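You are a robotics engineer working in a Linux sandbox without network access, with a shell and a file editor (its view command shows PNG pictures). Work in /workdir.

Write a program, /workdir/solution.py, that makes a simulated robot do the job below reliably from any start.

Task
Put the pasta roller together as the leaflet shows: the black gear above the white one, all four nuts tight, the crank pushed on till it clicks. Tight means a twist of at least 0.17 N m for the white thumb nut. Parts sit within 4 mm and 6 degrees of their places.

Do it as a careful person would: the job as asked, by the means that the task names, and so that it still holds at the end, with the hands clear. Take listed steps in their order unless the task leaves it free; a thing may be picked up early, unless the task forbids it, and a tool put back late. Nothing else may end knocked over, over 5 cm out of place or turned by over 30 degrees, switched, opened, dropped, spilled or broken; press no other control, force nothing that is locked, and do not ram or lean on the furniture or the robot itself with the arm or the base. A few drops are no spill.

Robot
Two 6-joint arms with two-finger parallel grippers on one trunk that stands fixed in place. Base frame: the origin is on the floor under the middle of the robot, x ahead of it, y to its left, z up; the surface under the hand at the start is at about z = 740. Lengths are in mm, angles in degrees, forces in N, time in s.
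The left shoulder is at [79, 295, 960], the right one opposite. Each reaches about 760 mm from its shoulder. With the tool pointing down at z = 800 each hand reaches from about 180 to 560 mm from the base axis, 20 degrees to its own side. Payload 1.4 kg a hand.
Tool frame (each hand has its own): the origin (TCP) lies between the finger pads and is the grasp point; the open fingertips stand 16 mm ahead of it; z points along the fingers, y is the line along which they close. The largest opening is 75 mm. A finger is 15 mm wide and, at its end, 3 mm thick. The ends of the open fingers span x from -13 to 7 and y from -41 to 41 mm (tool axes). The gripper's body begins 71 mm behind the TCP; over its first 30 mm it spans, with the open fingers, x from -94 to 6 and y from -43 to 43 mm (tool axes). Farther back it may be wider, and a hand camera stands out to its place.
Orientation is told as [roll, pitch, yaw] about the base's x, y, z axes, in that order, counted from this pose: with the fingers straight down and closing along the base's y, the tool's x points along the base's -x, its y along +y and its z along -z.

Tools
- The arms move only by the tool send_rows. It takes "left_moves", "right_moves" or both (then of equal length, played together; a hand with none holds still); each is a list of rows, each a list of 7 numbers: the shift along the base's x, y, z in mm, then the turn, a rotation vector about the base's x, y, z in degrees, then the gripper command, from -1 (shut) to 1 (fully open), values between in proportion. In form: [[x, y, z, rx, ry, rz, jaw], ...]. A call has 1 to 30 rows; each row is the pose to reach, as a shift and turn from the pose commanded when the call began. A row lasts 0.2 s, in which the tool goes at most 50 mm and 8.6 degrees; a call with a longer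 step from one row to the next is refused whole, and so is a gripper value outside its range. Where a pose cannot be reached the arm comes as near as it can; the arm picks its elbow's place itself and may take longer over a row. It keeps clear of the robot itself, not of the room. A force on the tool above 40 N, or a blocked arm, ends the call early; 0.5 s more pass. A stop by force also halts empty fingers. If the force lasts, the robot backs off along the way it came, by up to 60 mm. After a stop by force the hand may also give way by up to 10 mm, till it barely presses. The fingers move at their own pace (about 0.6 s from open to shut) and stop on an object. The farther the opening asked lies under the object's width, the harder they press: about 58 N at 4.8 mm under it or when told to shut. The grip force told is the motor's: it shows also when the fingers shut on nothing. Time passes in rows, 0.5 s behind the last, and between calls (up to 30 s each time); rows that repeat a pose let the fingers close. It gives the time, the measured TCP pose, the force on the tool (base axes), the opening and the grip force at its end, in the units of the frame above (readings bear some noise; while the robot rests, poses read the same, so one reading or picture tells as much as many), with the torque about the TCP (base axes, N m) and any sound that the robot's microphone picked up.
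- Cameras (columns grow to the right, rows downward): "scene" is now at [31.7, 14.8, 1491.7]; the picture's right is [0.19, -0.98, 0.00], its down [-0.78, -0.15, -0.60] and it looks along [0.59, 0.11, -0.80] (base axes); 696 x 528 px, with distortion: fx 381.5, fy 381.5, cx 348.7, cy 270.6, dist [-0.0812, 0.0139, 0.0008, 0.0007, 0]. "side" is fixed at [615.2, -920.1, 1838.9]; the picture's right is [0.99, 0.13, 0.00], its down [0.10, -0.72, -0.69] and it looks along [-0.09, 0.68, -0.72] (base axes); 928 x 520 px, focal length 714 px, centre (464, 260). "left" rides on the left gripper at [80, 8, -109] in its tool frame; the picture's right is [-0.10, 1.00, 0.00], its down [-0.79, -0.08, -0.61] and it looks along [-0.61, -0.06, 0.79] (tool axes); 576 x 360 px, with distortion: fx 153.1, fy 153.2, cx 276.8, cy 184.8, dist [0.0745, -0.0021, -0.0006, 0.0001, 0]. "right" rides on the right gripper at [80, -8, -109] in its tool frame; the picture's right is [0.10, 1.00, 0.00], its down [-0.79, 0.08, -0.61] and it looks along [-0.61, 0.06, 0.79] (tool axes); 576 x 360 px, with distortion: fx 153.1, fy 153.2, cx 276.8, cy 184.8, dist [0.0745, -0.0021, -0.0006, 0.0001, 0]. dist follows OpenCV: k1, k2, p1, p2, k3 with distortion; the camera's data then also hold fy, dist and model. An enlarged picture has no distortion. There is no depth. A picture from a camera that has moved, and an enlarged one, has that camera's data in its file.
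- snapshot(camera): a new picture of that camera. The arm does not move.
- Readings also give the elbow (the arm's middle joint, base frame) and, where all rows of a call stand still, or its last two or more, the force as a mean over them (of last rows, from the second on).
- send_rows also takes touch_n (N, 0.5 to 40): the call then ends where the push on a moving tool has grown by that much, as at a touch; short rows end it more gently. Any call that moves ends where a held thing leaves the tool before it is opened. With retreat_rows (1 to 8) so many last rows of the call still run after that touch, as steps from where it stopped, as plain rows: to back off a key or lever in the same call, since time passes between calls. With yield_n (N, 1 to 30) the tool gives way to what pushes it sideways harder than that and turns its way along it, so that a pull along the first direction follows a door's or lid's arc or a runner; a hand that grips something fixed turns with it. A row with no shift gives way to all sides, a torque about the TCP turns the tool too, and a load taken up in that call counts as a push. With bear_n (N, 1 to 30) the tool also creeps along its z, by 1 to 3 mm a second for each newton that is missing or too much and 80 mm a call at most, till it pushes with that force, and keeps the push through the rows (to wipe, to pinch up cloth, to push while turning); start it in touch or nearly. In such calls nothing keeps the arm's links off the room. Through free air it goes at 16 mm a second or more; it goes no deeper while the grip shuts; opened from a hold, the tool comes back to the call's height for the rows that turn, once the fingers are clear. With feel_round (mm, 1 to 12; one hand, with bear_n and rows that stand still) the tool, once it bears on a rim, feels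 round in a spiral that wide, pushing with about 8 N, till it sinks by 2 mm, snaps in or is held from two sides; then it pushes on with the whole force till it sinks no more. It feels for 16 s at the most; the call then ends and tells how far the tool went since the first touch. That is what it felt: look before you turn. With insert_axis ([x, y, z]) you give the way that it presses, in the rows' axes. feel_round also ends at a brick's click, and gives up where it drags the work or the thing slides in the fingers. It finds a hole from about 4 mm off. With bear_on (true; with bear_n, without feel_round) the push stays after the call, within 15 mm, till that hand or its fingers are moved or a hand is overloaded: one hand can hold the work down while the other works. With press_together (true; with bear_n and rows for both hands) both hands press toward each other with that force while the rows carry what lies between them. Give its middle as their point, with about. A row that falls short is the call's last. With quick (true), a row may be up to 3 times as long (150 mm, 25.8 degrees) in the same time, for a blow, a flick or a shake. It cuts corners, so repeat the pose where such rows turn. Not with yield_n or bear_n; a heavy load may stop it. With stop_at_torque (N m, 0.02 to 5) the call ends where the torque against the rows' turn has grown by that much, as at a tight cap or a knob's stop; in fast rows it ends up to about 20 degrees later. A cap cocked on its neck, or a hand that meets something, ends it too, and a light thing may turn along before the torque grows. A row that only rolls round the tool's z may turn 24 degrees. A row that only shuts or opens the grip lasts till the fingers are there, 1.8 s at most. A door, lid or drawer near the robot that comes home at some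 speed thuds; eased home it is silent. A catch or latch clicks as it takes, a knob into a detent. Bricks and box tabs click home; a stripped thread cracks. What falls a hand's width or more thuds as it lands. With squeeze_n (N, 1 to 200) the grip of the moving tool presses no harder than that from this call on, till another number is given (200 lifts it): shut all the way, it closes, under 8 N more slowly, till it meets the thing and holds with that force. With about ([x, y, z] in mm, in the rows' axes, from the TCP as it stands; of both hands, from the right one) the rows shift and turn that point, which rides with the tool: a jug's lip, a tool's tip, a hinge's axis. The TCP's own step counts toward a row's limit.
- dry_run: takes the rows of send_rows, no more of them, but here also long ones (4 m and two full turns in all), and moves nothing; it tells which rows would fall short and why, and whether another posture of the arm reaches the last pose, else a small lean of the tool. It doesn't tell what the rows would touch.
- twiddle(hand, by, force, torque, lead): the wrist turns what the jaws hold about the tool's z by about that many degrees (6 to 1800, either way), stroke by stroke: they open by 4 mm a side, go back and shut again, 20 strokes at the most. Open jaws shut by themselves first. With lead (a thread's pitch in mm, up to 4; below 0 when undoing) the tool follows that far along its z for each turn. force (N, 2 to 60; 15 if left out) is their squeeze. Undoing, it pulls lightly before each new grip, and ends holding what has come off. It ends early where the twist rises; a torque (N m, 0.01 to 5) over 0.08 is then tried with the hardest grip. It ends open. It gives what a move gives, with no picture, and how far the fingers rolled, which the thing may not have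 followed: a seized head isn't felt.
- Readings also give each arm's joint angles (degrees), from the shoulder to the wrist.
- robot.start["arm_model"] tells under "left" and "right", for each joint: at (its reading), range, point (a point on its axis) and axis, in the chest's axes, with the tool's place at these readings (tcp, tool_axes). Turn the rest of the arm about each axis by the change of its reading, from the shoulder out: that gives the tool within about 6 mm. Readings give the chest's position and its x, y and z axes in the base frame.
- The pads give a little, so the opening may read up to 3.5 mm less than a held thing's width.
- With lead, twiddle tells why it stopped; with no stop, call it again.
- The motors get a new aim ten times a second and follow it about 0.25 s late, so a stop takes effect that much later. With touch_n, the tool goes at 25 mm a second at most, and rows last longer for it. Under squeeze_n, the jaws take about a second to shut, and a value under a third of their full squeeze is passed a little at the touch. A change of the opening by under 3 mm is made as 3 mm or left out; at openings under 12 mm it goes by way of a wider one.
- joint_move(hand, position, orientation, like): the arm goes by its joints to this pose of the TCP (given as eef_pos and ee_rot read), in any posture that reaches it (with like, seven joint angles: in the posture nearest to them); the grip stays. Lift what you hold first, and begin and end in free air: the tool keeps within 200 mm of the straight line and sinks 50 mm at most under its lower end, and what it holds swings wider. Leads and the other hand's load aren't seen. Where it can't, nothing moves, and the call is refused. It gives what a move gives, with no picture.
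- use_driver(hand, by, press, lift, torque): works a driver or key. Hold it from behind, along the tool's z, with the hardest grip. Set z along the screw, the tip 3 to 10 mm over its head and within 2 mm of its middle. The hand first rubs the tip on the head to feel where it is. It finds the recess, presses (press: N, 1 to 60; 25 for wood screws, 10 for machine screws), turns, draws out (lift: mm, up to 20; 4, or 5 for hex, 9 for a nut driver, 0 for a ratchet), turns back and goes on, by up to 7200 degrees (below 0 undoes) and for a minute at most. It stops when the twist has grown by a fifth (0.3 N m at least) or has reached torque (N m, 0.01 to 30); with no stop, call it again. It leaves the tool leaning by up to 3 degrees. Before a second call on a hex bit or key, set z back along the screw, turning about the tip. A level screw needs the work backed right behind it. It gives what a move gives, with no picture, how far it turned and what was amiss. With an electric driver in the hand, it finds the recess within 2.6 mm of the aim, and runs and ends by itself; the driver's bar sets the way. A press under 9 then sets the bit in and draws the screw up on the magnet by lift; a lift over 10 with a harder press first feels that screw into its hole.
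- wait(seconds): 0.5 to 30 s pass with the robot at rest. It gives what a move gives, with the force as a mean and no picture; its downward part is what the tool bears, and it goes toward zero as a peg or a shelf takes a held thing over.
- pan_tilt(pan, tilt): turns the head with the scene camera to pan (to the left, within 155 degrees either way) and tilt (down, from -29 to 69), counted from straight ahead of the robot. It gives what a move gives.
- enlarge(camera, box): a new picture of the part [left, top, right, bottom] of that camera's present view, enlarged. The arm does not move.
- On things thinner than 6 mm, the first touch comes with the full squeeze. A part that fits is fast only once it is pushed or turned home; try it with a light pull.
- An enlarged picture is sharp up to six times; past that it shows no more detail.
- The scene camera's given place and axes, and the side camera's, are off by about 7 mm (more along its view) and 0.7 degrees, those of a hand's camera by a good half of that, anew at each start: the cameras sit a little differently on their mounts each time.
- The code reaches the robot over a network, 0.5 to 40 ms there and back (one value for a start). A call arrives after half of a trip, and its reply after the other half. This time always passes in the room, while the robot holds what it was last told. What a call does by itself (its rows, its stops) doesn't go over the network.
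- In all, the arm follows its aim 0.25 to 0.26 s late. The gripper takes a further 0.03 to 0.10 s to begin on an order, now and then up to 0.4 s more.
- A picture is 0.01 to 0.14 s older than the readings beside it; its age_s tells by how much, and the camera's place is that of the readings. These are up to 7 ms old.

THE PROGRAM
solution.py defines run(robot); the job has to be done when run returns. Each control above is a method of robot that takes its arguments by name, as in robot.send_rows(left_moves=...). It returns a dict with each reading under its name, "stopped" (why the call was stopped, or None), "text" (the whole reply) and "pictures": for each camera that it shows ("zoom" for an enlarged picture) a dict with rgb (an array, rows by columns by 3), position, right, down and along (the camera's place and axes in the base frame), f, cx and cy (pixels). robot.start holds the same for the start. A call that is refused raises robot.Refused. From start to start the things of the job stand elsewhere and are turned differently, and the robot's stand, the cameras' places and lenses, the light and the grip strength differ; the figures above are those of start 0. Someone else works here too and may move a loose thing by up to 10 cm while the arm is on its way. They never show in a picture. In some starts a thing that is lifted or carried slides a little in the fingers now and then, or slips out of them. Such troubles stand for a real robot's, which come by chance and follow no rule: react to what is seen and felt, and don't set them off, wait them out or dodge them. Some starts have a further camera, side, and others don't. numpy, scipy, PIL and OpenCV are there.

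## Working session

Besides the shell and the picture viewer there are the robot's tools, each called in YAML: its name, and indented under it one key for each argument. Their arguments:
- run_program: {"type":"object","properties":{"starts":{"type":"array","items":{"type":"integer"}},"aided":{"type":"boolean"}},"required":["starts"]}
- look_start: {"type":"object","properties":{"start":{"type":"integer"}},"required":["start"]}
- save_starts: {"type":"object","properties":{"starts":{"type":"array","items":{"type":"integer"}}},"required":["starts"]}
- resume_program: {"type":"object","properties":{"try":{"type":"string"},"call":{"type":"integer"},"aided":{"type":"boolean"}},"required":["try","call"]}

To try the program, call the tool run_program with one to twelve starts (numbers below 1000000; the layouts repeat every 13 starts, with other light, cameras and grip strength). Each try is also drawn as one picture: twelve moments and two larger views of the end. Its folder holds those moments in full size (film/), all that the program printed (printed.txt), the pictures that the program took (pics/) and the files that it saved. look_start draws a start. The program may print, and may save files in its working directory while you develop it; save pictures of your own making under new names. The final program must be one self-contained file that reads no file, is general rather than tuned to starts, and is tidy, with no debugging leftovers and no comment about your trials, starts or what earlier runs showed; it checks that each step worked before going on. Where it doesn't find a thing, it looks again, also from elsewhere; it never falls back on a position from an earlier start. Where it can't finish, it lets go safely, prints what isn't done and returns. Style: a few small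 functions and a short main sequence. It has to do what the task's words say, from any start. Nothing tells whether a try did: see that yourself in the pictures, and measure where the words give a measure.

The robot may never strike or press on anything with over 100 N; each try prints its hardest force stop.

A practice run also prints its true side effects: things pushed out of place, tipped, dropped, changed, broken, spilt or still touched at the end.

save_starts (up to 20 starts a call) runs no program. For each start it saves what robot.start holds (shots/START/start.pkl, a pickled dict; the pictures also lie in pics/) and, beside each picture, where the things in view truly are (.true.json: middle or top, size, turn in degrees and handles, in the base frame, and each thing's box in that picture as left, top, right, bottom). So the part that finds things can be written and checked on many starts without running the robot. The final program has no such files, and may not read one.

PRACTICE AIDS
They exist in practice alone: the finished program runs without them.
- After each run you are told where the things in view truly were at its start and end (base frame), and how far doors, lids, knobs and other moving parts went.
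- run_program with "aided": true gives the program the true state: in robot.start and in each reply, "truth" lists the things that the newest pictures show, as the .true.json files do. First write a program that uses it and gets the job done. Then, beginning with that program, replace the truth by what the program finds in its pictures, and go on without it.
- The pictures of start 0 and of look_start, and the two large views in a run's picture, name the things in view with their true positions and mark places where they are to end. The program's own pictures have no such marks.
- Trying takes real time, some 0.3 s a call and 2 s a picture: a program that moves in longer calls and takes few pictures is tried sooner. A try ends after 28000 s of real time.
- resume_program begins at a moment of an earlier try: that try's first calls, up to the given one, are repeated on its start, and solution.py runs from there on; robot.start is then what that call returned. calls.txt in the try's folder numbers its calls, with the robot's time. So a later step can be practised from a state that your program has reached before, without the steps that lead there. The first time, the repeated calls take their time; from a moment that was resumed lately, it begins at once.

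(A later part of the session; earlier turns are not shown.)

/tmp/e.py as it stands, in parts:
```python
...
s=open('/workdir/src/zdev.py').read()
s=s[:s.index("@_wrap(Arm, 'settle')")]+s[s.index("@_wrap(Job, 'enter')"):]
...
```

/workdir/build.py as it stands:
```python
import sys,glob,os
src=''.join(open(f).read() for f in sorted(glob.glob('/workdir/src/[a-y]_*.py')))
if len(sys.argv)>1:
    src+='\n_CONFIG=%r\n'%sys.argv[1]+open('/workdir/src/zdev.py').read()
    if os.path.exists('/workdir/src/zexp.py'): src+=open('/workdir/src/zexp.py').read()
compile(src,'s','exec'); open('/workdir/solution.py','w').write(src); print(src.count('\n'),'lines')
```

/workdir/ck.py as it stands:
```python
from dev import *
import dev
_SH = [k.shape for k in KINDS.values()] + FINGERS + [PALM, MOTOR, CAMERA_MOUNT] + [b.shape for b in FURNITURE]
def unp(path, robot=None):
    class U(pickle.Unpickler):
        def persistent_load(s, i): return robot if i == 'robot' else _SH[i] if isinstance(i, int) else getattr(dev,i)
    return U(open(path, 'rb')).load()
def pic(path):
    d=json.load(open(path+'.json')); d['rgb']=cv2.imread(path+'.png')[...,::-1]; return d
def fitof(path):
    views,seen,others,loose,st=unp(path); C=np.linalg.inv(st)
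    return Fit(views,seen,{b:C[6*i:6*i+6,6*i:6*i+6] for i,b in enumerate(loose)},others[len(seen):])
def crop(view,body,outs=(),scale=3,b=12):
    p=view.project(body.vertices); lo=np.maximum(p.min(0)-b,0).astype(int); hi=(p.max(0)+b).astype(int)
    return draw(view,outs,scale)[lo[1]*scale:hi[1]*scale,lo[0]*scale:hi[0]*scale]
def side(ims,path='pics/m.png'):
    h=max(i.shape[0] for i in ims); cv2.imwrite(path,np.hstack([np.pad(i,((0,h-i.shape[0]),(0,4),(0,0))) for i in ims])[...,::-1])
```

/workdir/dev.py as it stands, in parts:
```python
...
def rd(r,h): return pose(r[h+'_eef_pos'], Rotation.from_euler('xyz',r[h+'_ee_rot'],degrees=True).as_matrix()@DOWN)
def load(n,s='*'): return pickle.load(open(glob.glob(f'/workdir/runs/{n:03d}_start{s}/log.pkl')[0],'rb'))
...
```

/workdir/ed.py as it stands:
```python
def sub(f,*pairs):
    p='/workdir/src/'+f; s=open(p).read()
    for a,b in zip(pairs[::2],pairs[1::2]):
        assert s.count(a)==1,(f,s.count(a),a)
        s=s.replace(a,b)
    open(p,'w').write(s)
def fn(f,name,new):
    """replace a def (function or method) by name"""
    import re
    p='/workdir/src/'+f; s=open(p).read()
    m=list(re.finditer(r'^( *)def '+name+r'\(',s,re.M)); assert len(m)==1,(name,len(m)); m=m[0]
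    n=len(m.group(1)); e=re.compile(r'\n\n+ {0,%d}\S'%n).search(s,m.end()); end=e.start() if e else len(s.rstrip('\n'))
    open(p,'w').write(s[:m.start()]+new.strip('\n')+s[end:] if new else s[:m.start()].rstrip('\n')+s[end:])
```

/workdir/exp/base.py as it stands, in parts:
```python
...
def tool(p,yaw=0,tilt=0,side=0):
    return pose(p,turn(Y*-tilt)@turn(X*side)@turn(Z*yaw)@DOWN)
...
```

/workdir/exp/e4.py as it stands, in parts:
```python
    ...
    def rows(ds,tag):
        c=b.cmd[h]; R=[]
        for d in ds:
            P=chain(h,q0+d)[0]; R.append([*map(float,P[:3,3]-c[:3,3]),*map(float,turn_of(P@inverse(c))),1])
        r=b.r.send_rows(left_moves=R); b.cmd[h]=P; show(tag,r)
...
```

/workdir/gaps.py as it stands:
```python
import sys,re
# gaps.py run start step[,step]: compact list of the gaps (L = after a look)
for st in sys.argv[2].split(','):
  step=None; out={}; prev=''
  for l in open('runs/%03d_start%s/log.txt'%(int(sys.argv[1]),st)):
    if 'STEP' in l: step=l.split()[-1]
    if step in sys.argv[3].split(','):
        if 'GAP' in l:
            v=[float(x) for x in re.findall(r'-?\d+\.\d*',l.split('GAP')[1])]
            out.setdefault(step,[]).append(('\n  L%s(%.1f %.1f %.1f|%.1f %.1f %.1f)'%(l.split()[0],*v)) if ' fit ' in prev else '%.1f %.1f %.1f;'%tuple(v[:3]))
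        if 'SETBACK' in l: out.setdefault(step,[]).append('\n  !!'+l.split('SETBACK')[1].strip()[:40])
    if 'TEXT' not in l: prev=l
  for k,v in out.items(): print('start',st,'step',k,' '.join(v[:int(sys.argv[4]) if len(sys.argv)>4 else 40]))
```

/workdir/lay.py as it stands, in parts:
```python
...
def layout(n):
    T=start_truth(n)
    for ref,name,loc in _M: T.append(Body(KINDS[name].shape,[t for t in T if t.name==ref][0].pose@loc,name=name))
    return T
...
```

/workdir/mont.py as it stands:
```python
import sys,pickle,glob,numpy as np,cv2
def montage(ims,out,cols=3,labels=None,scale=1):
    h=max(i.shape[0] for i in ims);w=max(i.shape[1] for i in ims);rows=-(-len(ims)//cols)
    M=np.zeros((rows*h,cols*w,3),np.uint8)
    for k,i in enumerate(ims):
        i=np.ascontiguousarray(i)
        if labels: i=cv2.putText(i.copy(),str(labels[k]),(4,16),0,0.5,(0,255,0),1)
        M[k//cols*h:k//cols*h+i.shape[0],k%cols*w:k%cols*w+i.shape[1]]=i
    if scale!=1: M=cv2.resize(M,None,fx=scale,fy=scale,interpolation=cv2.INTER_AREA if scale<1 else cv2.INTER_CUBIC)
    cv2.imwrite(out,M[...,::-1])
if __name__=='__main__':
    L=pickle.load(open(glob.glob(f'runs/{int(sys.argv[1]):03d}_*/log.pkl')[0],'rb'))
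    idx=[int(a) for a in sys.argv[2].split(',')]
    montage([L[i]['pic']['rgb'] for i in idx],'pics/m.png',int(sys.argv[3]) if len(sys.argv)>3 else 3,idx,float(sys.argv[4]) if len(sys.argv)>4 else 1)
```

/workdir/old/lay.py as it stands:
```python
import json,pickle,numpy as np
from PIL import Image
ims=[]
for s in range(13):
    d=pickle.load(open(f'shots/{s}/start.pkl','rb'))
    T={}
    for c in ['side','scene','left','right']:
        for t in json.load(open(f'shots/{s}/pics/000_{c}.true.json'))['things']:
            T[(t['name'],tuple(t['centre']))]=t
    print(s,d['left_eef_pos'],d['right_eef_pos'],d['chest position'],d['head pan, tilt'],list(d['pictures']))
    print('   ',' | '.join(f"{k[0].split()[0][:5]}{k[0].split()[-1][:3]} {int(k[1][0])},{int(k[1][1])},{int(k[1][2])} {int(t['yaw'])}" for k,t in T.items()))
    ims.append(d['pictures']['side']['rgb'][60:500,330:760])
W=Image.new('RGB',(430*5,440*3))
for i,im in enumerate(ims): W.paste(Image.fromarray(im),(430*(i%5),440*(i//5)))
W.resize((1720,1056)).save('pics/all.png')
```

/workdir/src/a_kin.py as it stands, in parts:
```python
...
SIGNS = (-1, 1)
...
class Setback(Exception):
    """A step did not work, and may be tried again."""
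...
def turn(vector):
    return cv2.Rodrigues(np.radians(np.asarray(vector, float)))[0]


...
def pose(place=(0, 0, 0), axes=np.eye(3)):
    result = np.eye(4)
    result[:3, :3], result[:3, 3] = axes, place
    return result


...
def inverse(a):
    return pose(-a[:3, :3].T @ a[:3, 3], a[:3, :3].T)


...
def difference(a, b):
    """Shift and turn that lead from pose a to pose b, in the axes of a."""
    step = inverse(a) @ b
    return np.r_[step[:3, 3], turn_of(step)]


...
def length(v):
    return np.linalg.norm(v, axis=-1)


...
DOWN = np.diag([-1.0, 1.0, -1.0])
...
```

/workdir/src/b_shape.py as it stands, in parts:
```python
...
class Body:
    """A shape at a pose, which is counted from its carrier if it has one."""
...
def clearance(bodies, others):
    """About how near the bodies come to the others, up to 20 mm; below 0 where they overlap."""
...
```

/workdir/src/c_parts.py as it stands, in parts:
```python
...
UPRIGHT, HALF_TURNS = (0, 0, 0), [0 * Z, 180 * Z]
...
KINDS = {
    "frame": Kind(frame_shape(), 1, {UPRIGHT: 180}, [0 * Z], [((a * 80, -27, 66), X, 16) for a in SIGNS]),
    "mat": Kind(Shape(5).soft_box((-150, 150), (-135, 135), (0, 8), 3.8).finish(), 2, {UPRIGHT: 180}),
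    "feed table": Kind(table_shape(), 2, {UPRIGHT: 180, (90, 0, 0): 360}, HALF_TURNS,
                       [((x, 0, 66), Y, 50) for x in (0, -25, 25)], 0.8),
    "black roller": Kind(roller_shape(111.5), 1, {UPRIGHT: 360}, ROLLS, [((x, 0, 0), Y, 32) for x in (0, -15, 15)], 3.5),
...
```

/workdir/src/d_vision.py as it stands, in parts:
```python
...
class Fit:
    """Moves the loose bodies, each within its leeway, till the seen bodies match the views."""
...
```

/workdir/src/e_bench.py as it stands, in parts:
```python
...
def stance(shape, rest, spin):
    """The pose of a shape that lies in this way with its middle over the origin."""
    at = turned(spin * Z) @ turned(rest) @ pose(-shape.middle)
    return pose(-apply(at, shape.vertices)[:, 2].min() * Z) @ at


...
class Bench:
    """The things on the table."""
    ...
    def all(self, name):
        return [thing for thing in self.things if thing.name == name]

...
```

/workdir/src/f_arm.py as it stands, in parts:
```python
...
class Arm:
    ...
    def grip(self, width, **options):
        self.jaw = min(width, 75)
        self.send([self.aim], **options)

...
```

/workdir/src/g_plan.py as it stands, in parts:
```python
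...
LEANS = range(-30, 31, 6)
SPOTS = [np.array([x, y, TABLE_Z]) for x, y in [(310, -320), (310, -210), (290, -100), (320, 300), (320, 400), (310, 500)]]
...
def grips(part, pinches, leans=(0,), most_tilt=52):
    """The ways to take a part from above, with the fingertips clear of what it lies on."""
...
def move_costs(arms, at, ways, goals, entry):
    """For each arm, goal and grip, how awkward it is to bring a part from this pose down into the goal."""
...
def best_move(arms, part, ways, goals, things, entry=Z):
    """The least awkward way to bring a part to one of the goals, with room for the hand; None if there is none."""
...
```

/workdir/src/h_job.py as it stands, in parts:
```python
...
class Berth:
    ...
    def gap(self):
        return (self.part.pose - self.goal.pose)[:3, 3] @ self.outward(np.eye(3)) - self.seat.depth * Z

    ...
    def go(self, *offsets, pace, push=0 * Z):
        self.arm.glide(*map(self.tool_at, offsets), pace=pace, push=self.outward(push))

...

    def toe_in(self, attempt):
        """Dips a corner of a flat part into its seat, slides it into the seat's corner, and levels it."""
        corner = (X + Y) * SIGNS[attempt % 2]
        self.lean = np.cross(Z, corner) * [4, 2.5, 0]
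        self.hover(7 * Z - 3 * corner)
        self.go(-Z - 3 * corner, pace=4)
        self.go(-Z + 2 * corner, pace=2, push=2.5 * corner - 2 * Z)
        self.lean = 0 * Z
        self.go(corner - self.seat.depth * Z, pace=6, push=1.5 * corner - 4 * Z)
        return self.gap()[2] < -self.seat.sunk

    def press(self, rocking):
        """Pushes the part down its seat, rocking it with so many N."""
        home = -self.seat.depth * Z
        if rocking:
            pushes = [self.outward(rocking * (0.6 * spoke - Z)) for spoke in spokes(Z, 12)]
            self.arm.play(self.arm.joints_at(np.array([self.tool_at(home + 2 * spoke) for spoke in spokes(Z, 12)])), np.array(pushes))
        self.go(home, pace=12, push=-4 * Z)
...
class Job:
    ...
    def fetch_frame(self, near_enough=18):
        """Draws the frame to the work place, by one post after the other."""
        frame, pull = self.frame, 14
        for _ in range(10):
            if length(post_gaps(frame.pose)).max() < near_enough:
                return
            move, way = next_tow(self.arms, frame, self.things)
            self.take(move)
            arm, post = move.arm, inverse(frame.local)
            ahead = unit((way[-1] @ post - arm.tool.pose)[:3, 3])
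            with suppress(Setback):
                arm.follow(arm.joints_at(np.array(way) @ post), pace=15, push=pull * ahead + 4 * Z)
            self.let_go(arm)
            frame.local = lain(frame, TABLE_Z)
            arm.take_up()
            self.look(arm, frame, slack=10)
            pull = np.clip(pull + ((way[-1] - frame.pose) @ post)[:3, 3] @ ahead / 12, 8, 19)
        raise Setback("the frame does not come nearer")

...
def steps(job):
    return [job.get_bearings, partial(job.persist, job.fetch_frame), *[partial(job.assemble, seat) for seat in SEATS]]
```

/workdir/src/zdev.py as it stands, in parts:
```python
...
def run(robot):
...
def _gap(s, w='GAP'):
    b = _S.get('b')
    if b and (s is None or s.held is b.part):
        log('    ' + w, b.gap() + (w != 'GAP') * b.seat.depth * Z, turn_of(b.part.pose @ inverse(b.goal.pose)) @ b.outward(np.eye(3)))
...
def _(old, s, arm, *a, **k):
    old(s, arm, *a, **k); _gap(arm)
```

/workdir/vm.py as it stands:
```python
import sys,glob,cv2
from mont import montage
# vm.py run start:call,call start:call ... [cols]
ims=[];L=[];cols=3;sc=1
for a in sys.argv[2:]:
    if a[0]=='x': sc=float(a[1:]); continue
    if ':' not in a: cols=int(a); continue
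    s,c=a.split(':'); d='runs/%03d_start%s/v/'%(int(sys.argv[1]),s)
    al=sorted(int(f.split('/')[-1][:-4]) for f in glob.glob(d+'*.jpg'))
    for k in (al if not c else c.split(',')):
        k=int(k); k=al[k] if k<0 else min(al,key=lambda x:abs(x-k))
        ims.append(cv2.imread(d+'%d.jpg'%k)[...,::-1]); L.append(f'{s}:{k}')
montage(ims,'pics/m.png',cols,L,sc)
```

```bash
cd /workdir && sed -n '/def look/,/def use/p' src/h_job.py; python gaps.py 16 2,3,7,11 2; for s in 2 7; do ./lg 16 $s 33 86 'TEXT.*far: .$|grip|fit' | grep -E "plan|w 1[56]" | sed -e 's/cost.*//' -e "s/'q'.*'to'/to/"| cut -c1-110; done;  python vm.py 16 7:88,91,97,102 11:92,106 3 x1.1
```

```text
    def look(self, arm, thing, points=None, slack=2):
        """Measures where the hand is beside a thing, and how a part sits in the hand."""
        view = arm.see(thing.vertices if points is None else points)
        near = [other for other in self.things if other not in (thing, arm.held) and length(other.middle - thing.middle) < 200]
        loose = {thing: lying(thing, slack, 50 * slack / length(thing.shape.half))}
        if slack > 2:
            Fit([view], [thing], loose, near + arm.bodies()[:3]).seek(6)
        arm.locate(view, [thing, *near], loose)
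        return view

    def use(self, arm):
start 2 step 2 
  L112(1.6 -3.3 10.3|-0.2 -0.7 -0.2) 3.9 2.1 5.1; 5.9 0.9 -1.5; -0.8 -2.2 -2.9; -1.7 -2.8 -6.2; 0.6 -0.2 -5.2;
start 3 step 2 
  L111(0.2 -4.2 9.5|-0.3 -0.8 0.3) 6.0 0.3 3.2; 1.4 3.3 3.8; 2.3 3.2 -0.1; -1.9 -0.5 -0.6; -6.8 -3.0 -2.6; -6.9 0.5 -3.2; 
  L119(-7.6 0.5 -2.7|-0.5 1.7 0.1) -2.6 -2.6 -4.3; -4.1 -0.3 -3.6; 
  L123(-4.3 -0.0 -3.2|-0.3 0.9 0.4) -4.0 1.2 7.6; 
  L126(-4.0 1.1 6.5|-0.3 -0.1 0.0) -2.2 -3.6 3.1; -3.5 -2.1 -0.2; 3.3 2.1 -2.6; 3.8 2.7 -5.5; 0.9 0.6 -5.8;
start 7 step 2 
  L96(2.0 -2.7 10.7|-0.3 -0.6 0.1) 6.4 1.0 4.3; 1.8 2.9 2.9; 2.2 3.0 2.4; -1.5 -0.1 2.3; -1.2 -1.1 -2.7; 1.2 1.4 -2.9;
start 11 step 2 
  L95(0.5 -3.4 11.8|-0.3 -0.8 0.0) 4.5 2.1 3.5; 1.0 4.0 -0.4; -0.8 0.4 -0.6; -0.1 0.1 -2.3; 
  L101(1.4 1.6 -0.9|1.5 -1.5 -0.3) -2.6 -4.2 2.9; -2.4 -3.7 1.9; 5.2 3.9 -1.2; 5.3 4.9 -4.1; 2.7 1.7 -4.2;
33 52s plan frame [534 107 808] 'right' 16 [80. -27. 66] [0  0.5  -0.87] to [422. 89. 740] [50. 38. 95. 33. -2
40 68s go r 22 [373 21 806] err [14.7 -0.9 -0.8] w 16.3 F [22 6 -4] M -0.29
46 75s plan frame [447 82 808] 'left' 16 [-80. -27. 78] [0. 0. -1] to [365. 90. 740] [-25. 20. 119. 35. 1. 32]
54 94s go l 16 [322 162 818] err [7.3 -6 0.7] w 16.0 F [20 -3 0] M 0.17
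60 101s plan frame [385 99 809] 'right' 16 [80. -27. 78] [0. 0. -1] to [343. 87. 740] [45. 40. 89. 50. 3. -49]
67 117s go r 11 [311 8 817] err [-2.1 0.7 1.1] w 16.0 F [19 4 -4] M -0.18
73 123s plan frame [353 84 809] 'left' 16 [-80. -27. 78] [0. 0. -1] to [338. 85. 740] [-28. 19. 121. 34. 1. 25
80 138s go l 5 [309 164 818] err [-10.5 -5.1 0.4] w 16.0 F [15 1 -4] M 0.2
86 145s plan tray [593 -127 758] 'right' 46 [-20  1.01 24.63] [-0  -0.1  -0.99] to [310. -210. 740] [23. 30. 1
33 51s plan frame [561 129 808] 'left' 16 [80  -29.47 73.61] [0  0.31 -0.95] to [423. 73. 740] [-45. 31. 105. 
40 66s go l 22 [361 16 814] err [26 5.4 1.8] w 16.4 F [21 5 -4] M -0.31
46 73s plan frame [452 88 809] 'left' 16 [-80. -27. 78] [0. 0. -1] to [360. 89. 740] [-23. 21. 119. 37. -3. 32
52 86s go l 18 [319 163 818] err [-0.8 1.9 0.8] w 16.0 F [18 2 -1] M 0.39
58 93s plan frame [374 95 809] 'right' 16 [80. -27. 78] [0. 0. -1] to [337. 86. 740] [48. 39. 90. 49. -0. -47]
65 108s go r 10 [309 6 816] err [-4 2.3 0.9] w 16.0 F [18 3 -3] M -0.3
71 115s plan tray [592 -130 758] 'right' 46 [-20  1.01 24.63] [-0  -0.1  -0.99] to [310. -210. 740] [26. 30. 1
85 170s plan tray [310 -209 750] 'right' 46 [35  0  25.5] [-0. 0. -1] to [345. 84. 754] [55. 57. 67. 55. 0. 33
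```

View /workdir/pics/m.png

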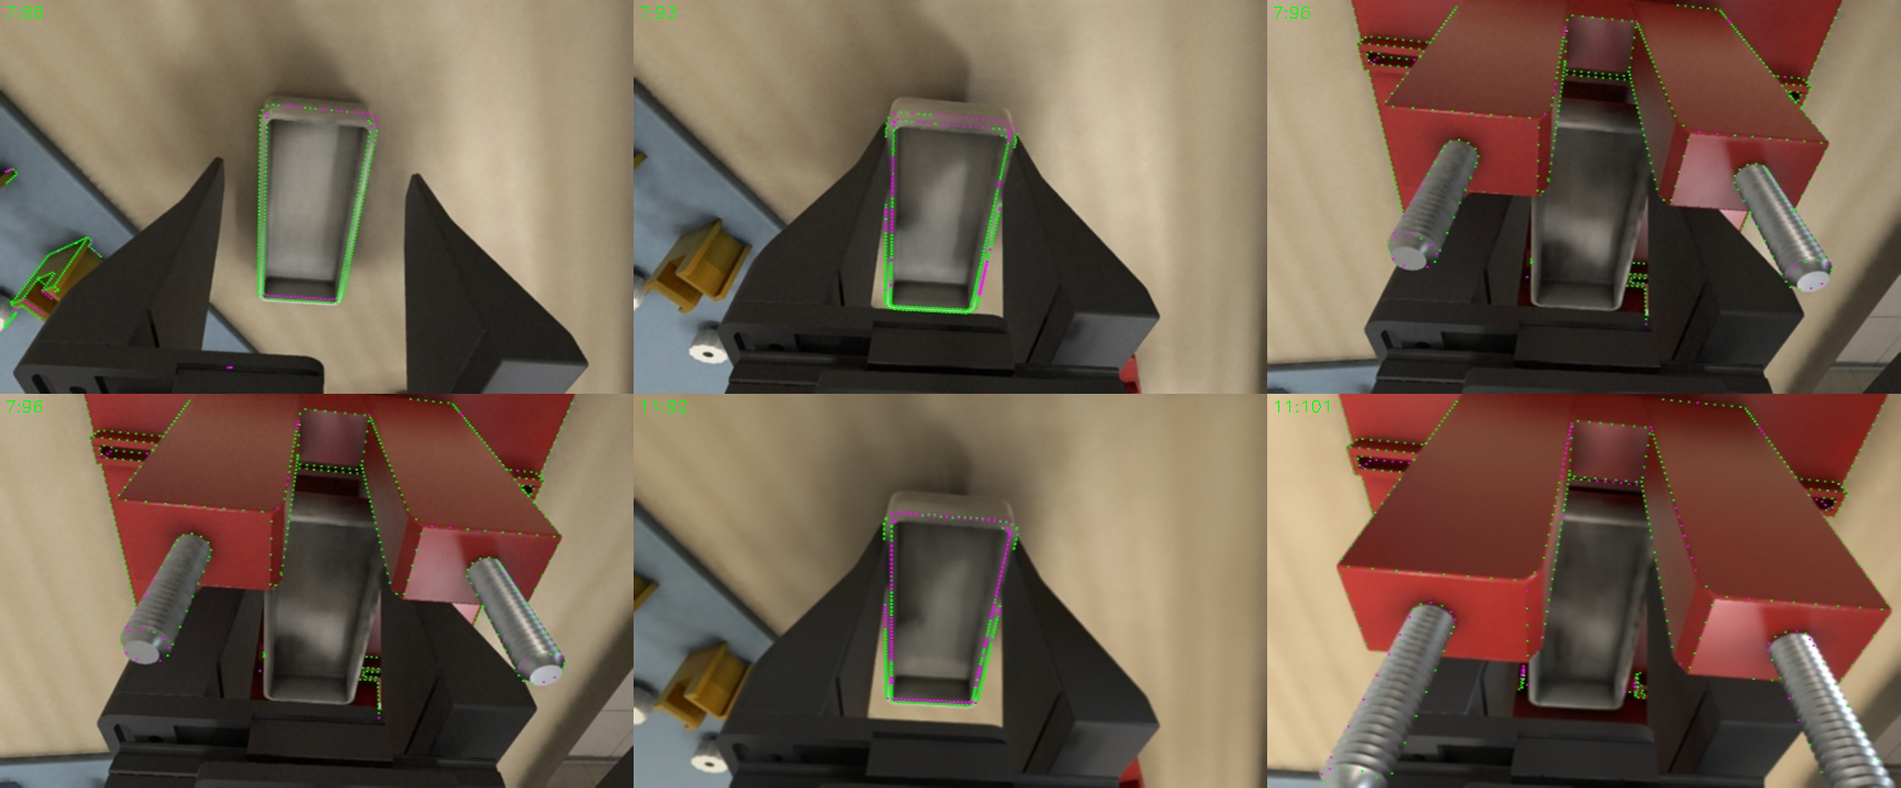

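```bash
cd /workdir && python - <<'E'
from ed import *
sub('zdev.py',"    old(s, arm, *a, **k); _gap(arm)","    r = old(s, arm, *a, **k); _gap(arm); return r")
sub('h_job.py',"frame, pull = self.frame, 14","frame, pull = self.frame, 17")
fn('h_job.py','toe_in','''
    def toe_in(self, attempt):
        """Sets a flat part on the rim of its seat, dips a corner in, slides that into the seat's corner and levels
        the part; tells whether it has dropped in."""
        corner = (X + Y) * SIGNS[attempt % 2]
        self.go(7 * Z - 5 * corner, pace=6)
        self.go(-3 * Z - 5 * corner, pace=4, push=-2 * Z)
        rim, self.lean = self.gap()[2], np.cross(Z, corner) * [4, 2.5, 0]
        self.go(-3 * Z - 5 * corner, pace=8, push=-2 * Z)
        self.go(-3 * Z + 3 * corner, pace=2.5, push=2.5 * corner - 2 * Z)
        self.lean = 0 * Z
        self.go(-7 * Z + 2 * corner, pace=8, push=1.5 * corner - 2 * Z)
        dropped = rim - self.gap()[2] > self.seat.depth - 1.1
        if dropped:
            self.part.local = inverse(self.arm.tool.pose) @ self.goal.pose
        return dropped
''')
E
./lg 16 7 71 96 'TEXT.*far: .$|grip|GAP' | sed -e 's/cost.*//' -e "s/'q'.*'to'/to/"| cut -c1-100; cat lay.py
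```

```text
71 115s fit right frame f283 score 0.87/0.87 [1.56 2.92 -0.02 -0.01 0.01 -0.22]
71 115s fit right frame f283 score 0.89/0.89 [-0.04 -0.03 -0.35 0.09 -0.15 -0.01] [0.09 0.43 -0 -0 0
71 115s CK 2
71 115s STEP 2
71 115s plan tray [592 -130 758] 'right' 46 [-20  1.01 24.63] [-0  -0.1  -0.99] to [310. -210. 740] 
72 149s go r 21 [588 -150 802] err [-1.8 -0.4 -2.4] w 68.9 F [-0 -0 1] M 0.04
74 150s fit right tray f313 score 0.90/0.80 [0.38 -1.17 1.02 0.39 -0.06 0.08] [0.14 -0.32 -0.02 0 -0
75 153s go r 7 [592 -150 773] err [-5.2 -0.1 -5] w 68.9 F [-4 -0 3] M -0.01
76 155s go r 8 [595 -150 776] err [-3.1 -0 -2.6] w 68.9 F [-0 -0 1] M -0.05
79 164s go r 31 [321 -193 778] err [-0.4 1 -0.8] w 45.8 F [-1 -1 0] M -0.03
80 165s go r 6 [321 -193 762] err [-0.2 0.3 0.5] w 45.8 F [-1 0 4] M -0.03
83 169s go r 4 [322 -194 788] err [-0.9 -0.4 -1] w 52.7 F [0 -1 -2] M 0.0
85 170s fit right tray f310 score 0.86/0.86 [1.65 -0.17 -0.03 0 -0 -0.24]
85 170s fit right tray f310 score 0.89/0.80 [-1.78 -1.08 -0.86 0.12 0.14 -0.02] [-1.97 1.09 0 0 0 0]
85 170s plan tray [310 -209 750] 'right' 46 [35  0  25.5] [-0. 0. -1] to [345. 84. 754] [55. 57. 67.
86 174s go r 16 [293 -240 795] err [-0.4 -0.7 -0.1] w 68.9 F [0 1 1] M 0.0
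88 175s fit right tray f368 score 0.75/0.75 [0.38 0.54 -0.74 -0.12 0.02 0.22] [1.92 -0.01 -0 0 0 -0]
89 177s go r 8 [292 -241 765] err [-1.1 0.1 -0.5] w 68.9 F [-0 -0 2] M -0.01
91 180s go r 5 [290 -243 784] err [0.1 -0.9 -0.4] w 44.9 F [0 0 -2] M -0.01
93 181s fit right tray f354 score 0.61/0.61 [-1.25 0.17 -0.62 0.15 1.46 -0.32]
93 181s fit right tray f354 score 0.66/0.66 [-3.33 0.16 -0.93 0.08 -0.03 -0.23]
94 188s go r 26 [343 46 797] err [-0.5 -1.7 -1.2] w 44.9 F [1 2 1] M -0.02
96 189s fit right frame f352 score 0.79/0.79 [-0.19 1.49 0.61 -0.21 0.13 -0.02] [0.09 0.28 0 0 0 -0.
from ck import *
class FA(Arm):
    def __init__(s,name,side): s.name=name; s.side=side; s.shoulder=pose((60,300*side,960)); s.errors=np.zeros(24)
def _mats():
    job,_=unp('/workdir/runs/012_start0/ck1.pkl'); out=[]
    for m in job.bench.all('mat'):
        ref=job.bench.all('white roller' if m.middle[1]>0 else 'tray')[0]
        P=ref.pose
        if ref.name=='tray' and P[1,0]>0: P=P@turned(180*Z)
        out.append((ref.name,'mat',inverse(P)@m.pose))
        if ref.name=='tray': out.append(('tray','crank',inverse(P)@job.bench.all('crank')[0].pose))
    return out
_M=_mats()
def layout(n):
    T=start_truth(n)
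    for ref,name,loc in _M: T.append(Body(KINDS[name].shape,[t for t in T if t.name==ref][0].pose@loc,name=name))
    return T
def show(m): return m and (m.arm.name,m.grip.width,m.grip.tool[:3,3].round(),m.grip.tool[:3,2],m.arm.joints_at(m.part.pose@m.grip.tool).round(),m.goal[:3,3].round(),m.arm.joints_at(m.goal@m.grip.tool).round())
```

```bash
cd /workdir && cat t_plan.py; python -m cProfile -s cumtime t_plan.py 7 2>&1 | cut -c1-190 | head -60
```

```text
from lay import *
arms=[FA("left",1),FA("right",-1)]
for n in map(int,sys.argv[1:]):
    T=layout(n); F=[t for t in T if t.name=='frame'][0]; F.local=WORK_PLACE; print('start',n)
    for seat in SEATS:
        goals=[F.pose@pose(seat.place)@turned(tw) for tw in KINDS[seat.name].twins]; t=time.time()
        p=min((x for x in T if x.name==seat.name and not x.carrier),key=lambda x:x.middle[0])
        for k in range(3):
            if m:=direct_move(arms,p,goals,T,F.pose[:3,:3]@seat.axes@(seat.depth*Z)): print(' ',seat.name,*show(m),'%.1fs'%(time.time()-t)); p.local=m.goal; p.put_on(F); break
            if m:=handier_move(arms,p,goals,T,F.pose[:3,:3]@seat.axes@(seat.depth*Z)): print('   stage',*show(m)); p.local=m.goal
            else:
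                a=arms[int(p.middle[1]<0)]; tool,o=rake_pose(a,p); print('   rake',tilt_of(tool)); p.local=pose(-o*(length((p.middle-a.shoulder[:3,3])[:2])-505))@p.local
start 7
   stage right 46 [ 1. -1. 25.] [-0.1   0.1  -0.99] [  12.   69.   47.   58.    5. -100.] [ 310. -210.  740.] [ 24.  33. 117.  38.   1.  35.]
  tray right 46 [-35.   0.  26.] [-0.  0. -1.] [ 21.  22. 134.  24.  -0.  39.] [335.  85. 754.] [55. 57. 66. 57. -0. 35.] 23.8s
  feed table left 50 [-25.   0.  66.] [-0.74  0.   -0.67] [11. 69. 40. 65. 48. 82.] [395.  85. 754.] [-24.  28. 116.  12. -43. -57.] 0.1s
   stage left 50 [ 0.  0. 66.] [-0.1   0.41 -0.91] [ 12.  68.  43.  45.   3. -98.] [320. 400. 740.] [26. 39. 99. 66.  5. 64.]
  feed table left 50 [-25.   0.  66.] [-0.  0. -1.] [ 25.  17. 128.  35.  -0.  65.] [275.  85. 754.] [-47.  21. 119.  41.   0. -43.] 6.1s
   stage right 23 [ 0.  0. 22.] [ 0.  0. -1.] [ 27.  53.  76.  51.  -0. -25.] [ 290. -100.  740.] [ 49.  29. 123.  28.  -0.  71.]
  block left 23 [ 0.  0. 30.] [ 0.  0. -1.] [-60.  65.  52.  63.  -0.   0.] [335. 165. 786.] [-23.  26. 111.  42.  -0.  23.] 10.6s
  block right 23 [ 0.  0. 34.] [ 0.  0. -1.] [ 19.  47.  85.  48.  -0. -17.] [335.   5. 786.] [ 44.  44.  80.  56.  -0. -44.] 0.1s
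  white roller left 32 [-15.   0.   1.] [ 0.1   0.   -0.99] [ 13.  38. 104.  39.  -6. -97.] [335.  85. 813.] [-39.  27. 110.  39.  -5. -50.] 0.2s
  block right 23 [ 0.  2. 30.] [ 0.   -0.21 -0.98] [ 9. 57. 71. 64.  2. -7.] [335. 165. 820.] [ 67.  59.  49.  67. -11. 113.] 0.1s
  block right 23 [ 0.  0. 30.] [ 0.  0. -1.] [ 1. 44. 92. 45. -0.  1.] [335.   5. 820.] [ 44.  42.  76.  61.  -0. -44.] 0.1s
  black roller left 32 [0. 0. 1.] [-0.  0. -1.] [  8.  51.  81.  49.   0. -92.] [335.  85. 847.] [-43.  29.  99.  52.   0. -47.] 0.1s
  bridge left 18 [  0. -26.  18.] [ 0.   -0.1  -0.99] [ 8. 74. 37. 69. -6. 88.] [335. 165. 855.] [-24.  21. 106.  59.  -2.  23.] 0.2s
   rake 38.00000000000001
  bridge left 18 [  0. -20.  18.] [ 0.  0. -1.] [ 7. 66. 53. 62. -0. 89.] [335.   5. 855.] [-45.  36.  82.  62.  -0.  45.] 9.7s
   stage right 23.5 [ 0. -0. 22.] [-0.  0. -1.] [  20.   54.   74.   52.   -0. -108.] [ 290. -100.  740.] [ 49.  29. 123.  28.   0.  71.]
  nut left 23.5 [ 0. -0. 22.] [-0.  0. -1.] [-60.  66.  52.  61.  -0.   0.] [360. 165. 871.] [-32.  15. 108.  57.   0. -88.] 1.9s
   stage right 23.5 [ 0. -0. 22.] [-0.  0. -1.] [21. 61. 61. 58. -0. 41.] [ 290. -100.  740.] [ 33.  27. 127.  26.   0. -93.]
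  nut left 23.5 [ 0. -0. 22.] [-0.  0. -1.] [-60.  66.  52.  61.  -0.   0.] [310. 165. 871.] [-20.   7. 117.  56.  -0.  80.] 2.0s
  nut right 23.5 [ 0.  0. 22.] [ 0.  0. -1.] [ 9. 60. 62. 57. -0. -7.] [360.   5. 871.] [ 40.  40.  70.  70.  -0. -70.] 0.2s
  nut right 23.5 [ 0.  0. 22.] [ 0.  0. -1.] [ 1. 59. 64. 56. -0.  1.] [310.   5. 871.] [ 46.  36.  77.  67.  -0. -46.] 0.2s
  crank right 7 [20. 21.  8.] [ 0.    0.31 -0.95] [ 6. 69. 46. 47. -1. -4.] [335. -10. 847.] [ 43.  28.  98.  41. -12. -42.] 0.1s
         52800860 function calls (51492766 primitive calls) in 56.573 seconds

   Ordered by: cumulative time

   ncalls  tottime  percall  cumtime  percall filename:lineno(function)
    406/1    0.003    0.000   56.594   56.594 {built-in method builtins.exec}
        1    0.006    0.006   56.594   56.594 t_plan.py:1(<module>)
        6    0.022    0.004   51.841    8.640 g_plan.py:83(handier_move)
      163    0.003    0.000   47.585    0.292 g_plan.py:77(direct_move)
      253    0.116    0.000   36.045    0.142 g_plan.py:53(best_move)
    10435    0.086    0.000   34.358    0.003 g_plan.py:60(room)
    21026    7.749    0.000   34.066    0.002 b_shape.py:132(clearance)
      169    1.681    0.010   19.423    0.115 g_plan.py:20(grips)
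   126897    3.695    0.000   11.625    0.000 b_shape.py:84(distance)
   309449    3.482    0.000   11.285    0.000 numeric.py:1556(cross)
   929607    1.871    0.000    7.109    0.000 numeric.py:1482(moveaxis)
  1731594    6.817    0.000    6.817    0.000 {method 'reduce' of 'numpy.ufunc' objects}
  1165351    3.573    0.000    6.795    0.000 a_kin.py:47(inverse)
  1326114    0.457    0.000    6.180    0.000 {method 'max' of 'numpy.ndarray' objects}
  1326196    0.281    0.000    5.723    0.000 _methods.py:41(_amax)
  1859304    2.829    0.000    4.430    0.000 numeric.py:1420(normalize_axis_tuple)
  1360695    4.088    0.000    4.373    0.000 a_kin.py:51(apply)
  1423607    1.503    0.000    4.045    0.000 a_kin.py:37(pose)
   126897    2.749    0.000    2.749    0.000 {method 'reduceat' of 'numpy.ufunc' objects}
  1423610    1.848    0.000    2.543    0.000 _twodim_base_impl.py:176(eye)
   102743    1.299    0.000    1.855    0.000 _index_tricks_impl.py:344(__getitem__)
3764005/2471346    1.704    0.000    1.704    0.000 b_shape.py:112(pose)
   226002    0.653    0.000    1.582    0.000 g_plan.py:12(tilt_of)
      253    0.125    0.000    1.552    0.006 g_plan.py:44(move_costs)
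   290260    0.110    0.000    1.406    0.000 {method 'min' of 'numpy.ndarray' objects}
      506    0.004    0.000    1.316    0.003 {built-in method builtins.sum}
     1518    0.002    0.000    1.312    0.001 g_plan.py:50(<genexpr>)
     1020    0.122    0.000    1.306    0.001 g_plan.py:36(reach_cost)
   290342    0.066    0.000    1.296    0.000 _methods.py:45(_amin)
       57    0.003    0.000    1.245    0.022 __init__.py:1(<module>)
     1062    0.305    0.000    1.066    0.001 f_arm.py:51(joints_at)
    492/1    0.003    0.000    0.970    0.970 <frozen importlib._bootstrap>:1349(_find_and_load)
```

```bash
cd /workdir && python - <<'E'
from ed import *
fn('g_plan.py','direct_move','''
def fitting_grips(part):
    return grips(part, KINDS[part.name].pinches, most_tilt=3 if part.name == "nut" else 52)


def direct_move(arms, part, goals, things, entry):
    """The way to take a part straight to its place, if there is one."""
    return best_move(arms, part, fitting_grips(part), goals, things, entry)


def free_stands(part, rests, others):
    """The part as it would lie in these ways on the free spots."""
    stands = [Body(part.shape, pose(spot) @ stance(part.shape, rest, spin), name=part.name)
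              for spot, rest, spin in product(SPOTS, rests, range(0, 360, 30))]
    return [stand for stand in stands if clearance([stand], others) > 15]
''')
fn('g_plan.py','handier_move','''
def handier_move(arms, part, goals, things, entry):
    """A good way to set a part down on a free spot from where it can be taken straight to its place."""
    others, moves = [thing for thing in things if thing is not part], {}
    ways, stands = grips(part, KINDS[part.name].pinches, LEANS), free_stands(part, [UPRIGHT], others)
    if not (ways and stands):
        return None
    onward_ways = fitting_grips(stands[0])
    hopes = move_costs(arms, part.pose, ways, [stand.pose for stand in stands], Z).min((0, 2))
    hopes += [move_costs(arms, stand.pose, onward_ways, goals, entry).min() + length(stand.middle - part.middle) / 25 for stand in stands]
    for k in np.argsort(hopes):
        if hopes[k] < np.inf and len(moves) < 3 and (move := best_move(arms, part, ways, [stands[k].pose], things)) \\
                and (onward := best_move(arms, stands[k], onward_ways, goals, others, entry)):
            moves[move.cost + onward.cost] = move
    return moves[min(moves)] if moves else None
''')
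E
cat > mock.py <<'E'
"""python mock.py LAYOUT [fail-rate]: runs the tidy program against an ideal robot, without vision."""
from lay import *
import dev,random,copy
n=int(sys.argv[1]); rate=float(sys.argv[2]) if len(sys.argv)>2 else 0; random.seed(n)
class R:
    class Refused(Exception): pass
    def __init__(s):
        s.start=pickle.load(open(f'shots/{n}/start.pkl','rb')); s.T={h:rd(s.start,h) for h in ('left','right')}; s.w={'left':75,'right':75}; s.t=0; s.n=0; s.k=0; s.pics=0
    def r(s,dt,stopped=None,text='',m=0):
        s.t+=dt; s.n+=1; d=dict(stopped=stopped,text=text,pictures={'scene':s.start['pictures']['scene'],'zoom':s.start['pictures']['left']})
        for h,T in s.T.items():
            d.update({h+'_eef_pos':T[:3,3].tolist(),h+'_ee_rot':Rotation.from_matrix(T[:3,:3]@DOWN).as_euler('xyz',degrees=True).tolist(),h+'_grip_width':s.w[h],h+'_moment':[0,0,m],h+'_contact_force':[0,0,0]})
        return d
    def send_rows(s,**k):
        h='left' if 'left_moves' in k else 'right'; rows=np.array(k[h+'_moves']); assert len(rows)<=30 and abs(rows[:,6]).max()<=1
        P=[pose()]+[pose(r[:3],turn(r[3:6])) for r in rows]; f=3 if k.get('quick') else 1
        for a,b in zip(P,P[1:]): d=difference(a,b); assert length(d[:3])<=50*f and length(d[3:])<=8.6*f,d
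        s.T[h]=pose(s.T[h][:3,3]+rows[-1,:3],P[-1][:3,:3]@s.T[h][:3,:3]); w=(rows[-1,6]+1)*37.5
        s.w[h]=w if w>0.01 else s.want
        s.k+='stop_at_torque' in k
        if 'stop_at_torque' in k and s.k%11==0: return s.r(3,'torque')
        return s.r(.2*len(rows)+.5,'random' if random.random()<rate else None,'heard: snap\n' if random.random()<.3 else '',0.5*(len(rows)==2))
    def wait(s,seconds): return s.r(seconds)
    def joint_move(s,**k): return s.r(.7)
    def pan_tilt(s,**k): return s.r(1)
    def snapshot(s,**k): return s.r(0)
    def enlarge(s,**k): s.pics+=1; return s.r(0)
r=R()
def init(s,views,seen,loose,others=()):
    assert all(isinstance(v,View) for v in views); s.loose=list(loose); s.priors=[b.local for b in loose]; s.hessian=block_diag(*[np.linalg.inv(x) for x in loose.values()])+np.eye(6*len(loose)); s.outlines=[]
Fit.__init__=init; Fit.seek=lambda s,*a:s; Fit.refine=lambda s,*a:s; Fit.score=lambda s,*a:0.1 if random.random()<rate else .9
Bench.survey=lambda s:s.things.extend(layout(n))
Bench.review=lambda s,*a:None
_t=Job.take
def take(s,m): r.want=m.grip.width; _t(s,m)
Job.take=take
_i=Setback.__init__
Setback.__init__=lambda s,*a:(print('  SB',*a) if a[0]!='torque' else 0) or None
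if hasattr(dev,'run'): dev.run(r)
else:
    job=Job(r)
    for k,st in enumerate(steps(job)): t=time.time(); st(); print(k,r.n,'%.0fs cpu %.0f;'%(r.t,time.time()-t),end=' ')
print('calls',r.n,'pics',r.pics,'time %.0f'%r.t)
E
python mock.py 7 && python build.py '{"fits":1,"skip":1,"steps":{"2":[0,1,2,3,4,11,12,"park"],"3":[0,1,2,3,4,12,15,"park"],"7":[0,1,2,5,6,7,8,9,10,17,"park"],"11":[0,1,2,5,6,7,8,9,10,17,"park"]}}'
```

```text
0 29 33s cpu 0;   SB the frame does not come nearer
  SB no way to draw the frame nearer
  SB no way to draw the frame nearer
Traceback (most recent call last):
  File "/workdir/mock.py", line 42, in <module>
    for k,st in enumerate(steps(job)): t=time.time(); st(); print(k,r.n,'%.0fs cpu %.0f;'%(r.t,time.time()-t),end=' ')
                                                      ~~^^
  File "/workdir/src/h_job.py", line 355, in persist
    return step(*arguments)
  File "/workdir/src/h_job.py", line 212, in fetch_frame
    move, way = next_tow(self.arms, frame, self.things)
                ~~~~~~~~^^^^^^^^^^^^^^^^^^^^^^^^^^^^^^^
  File "/workdir/src/h_job.py", line 137, in next_tow
    raise Setback("no way to draw the frame nearer")
dev.Setback: no way to draw the frame nearer
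```

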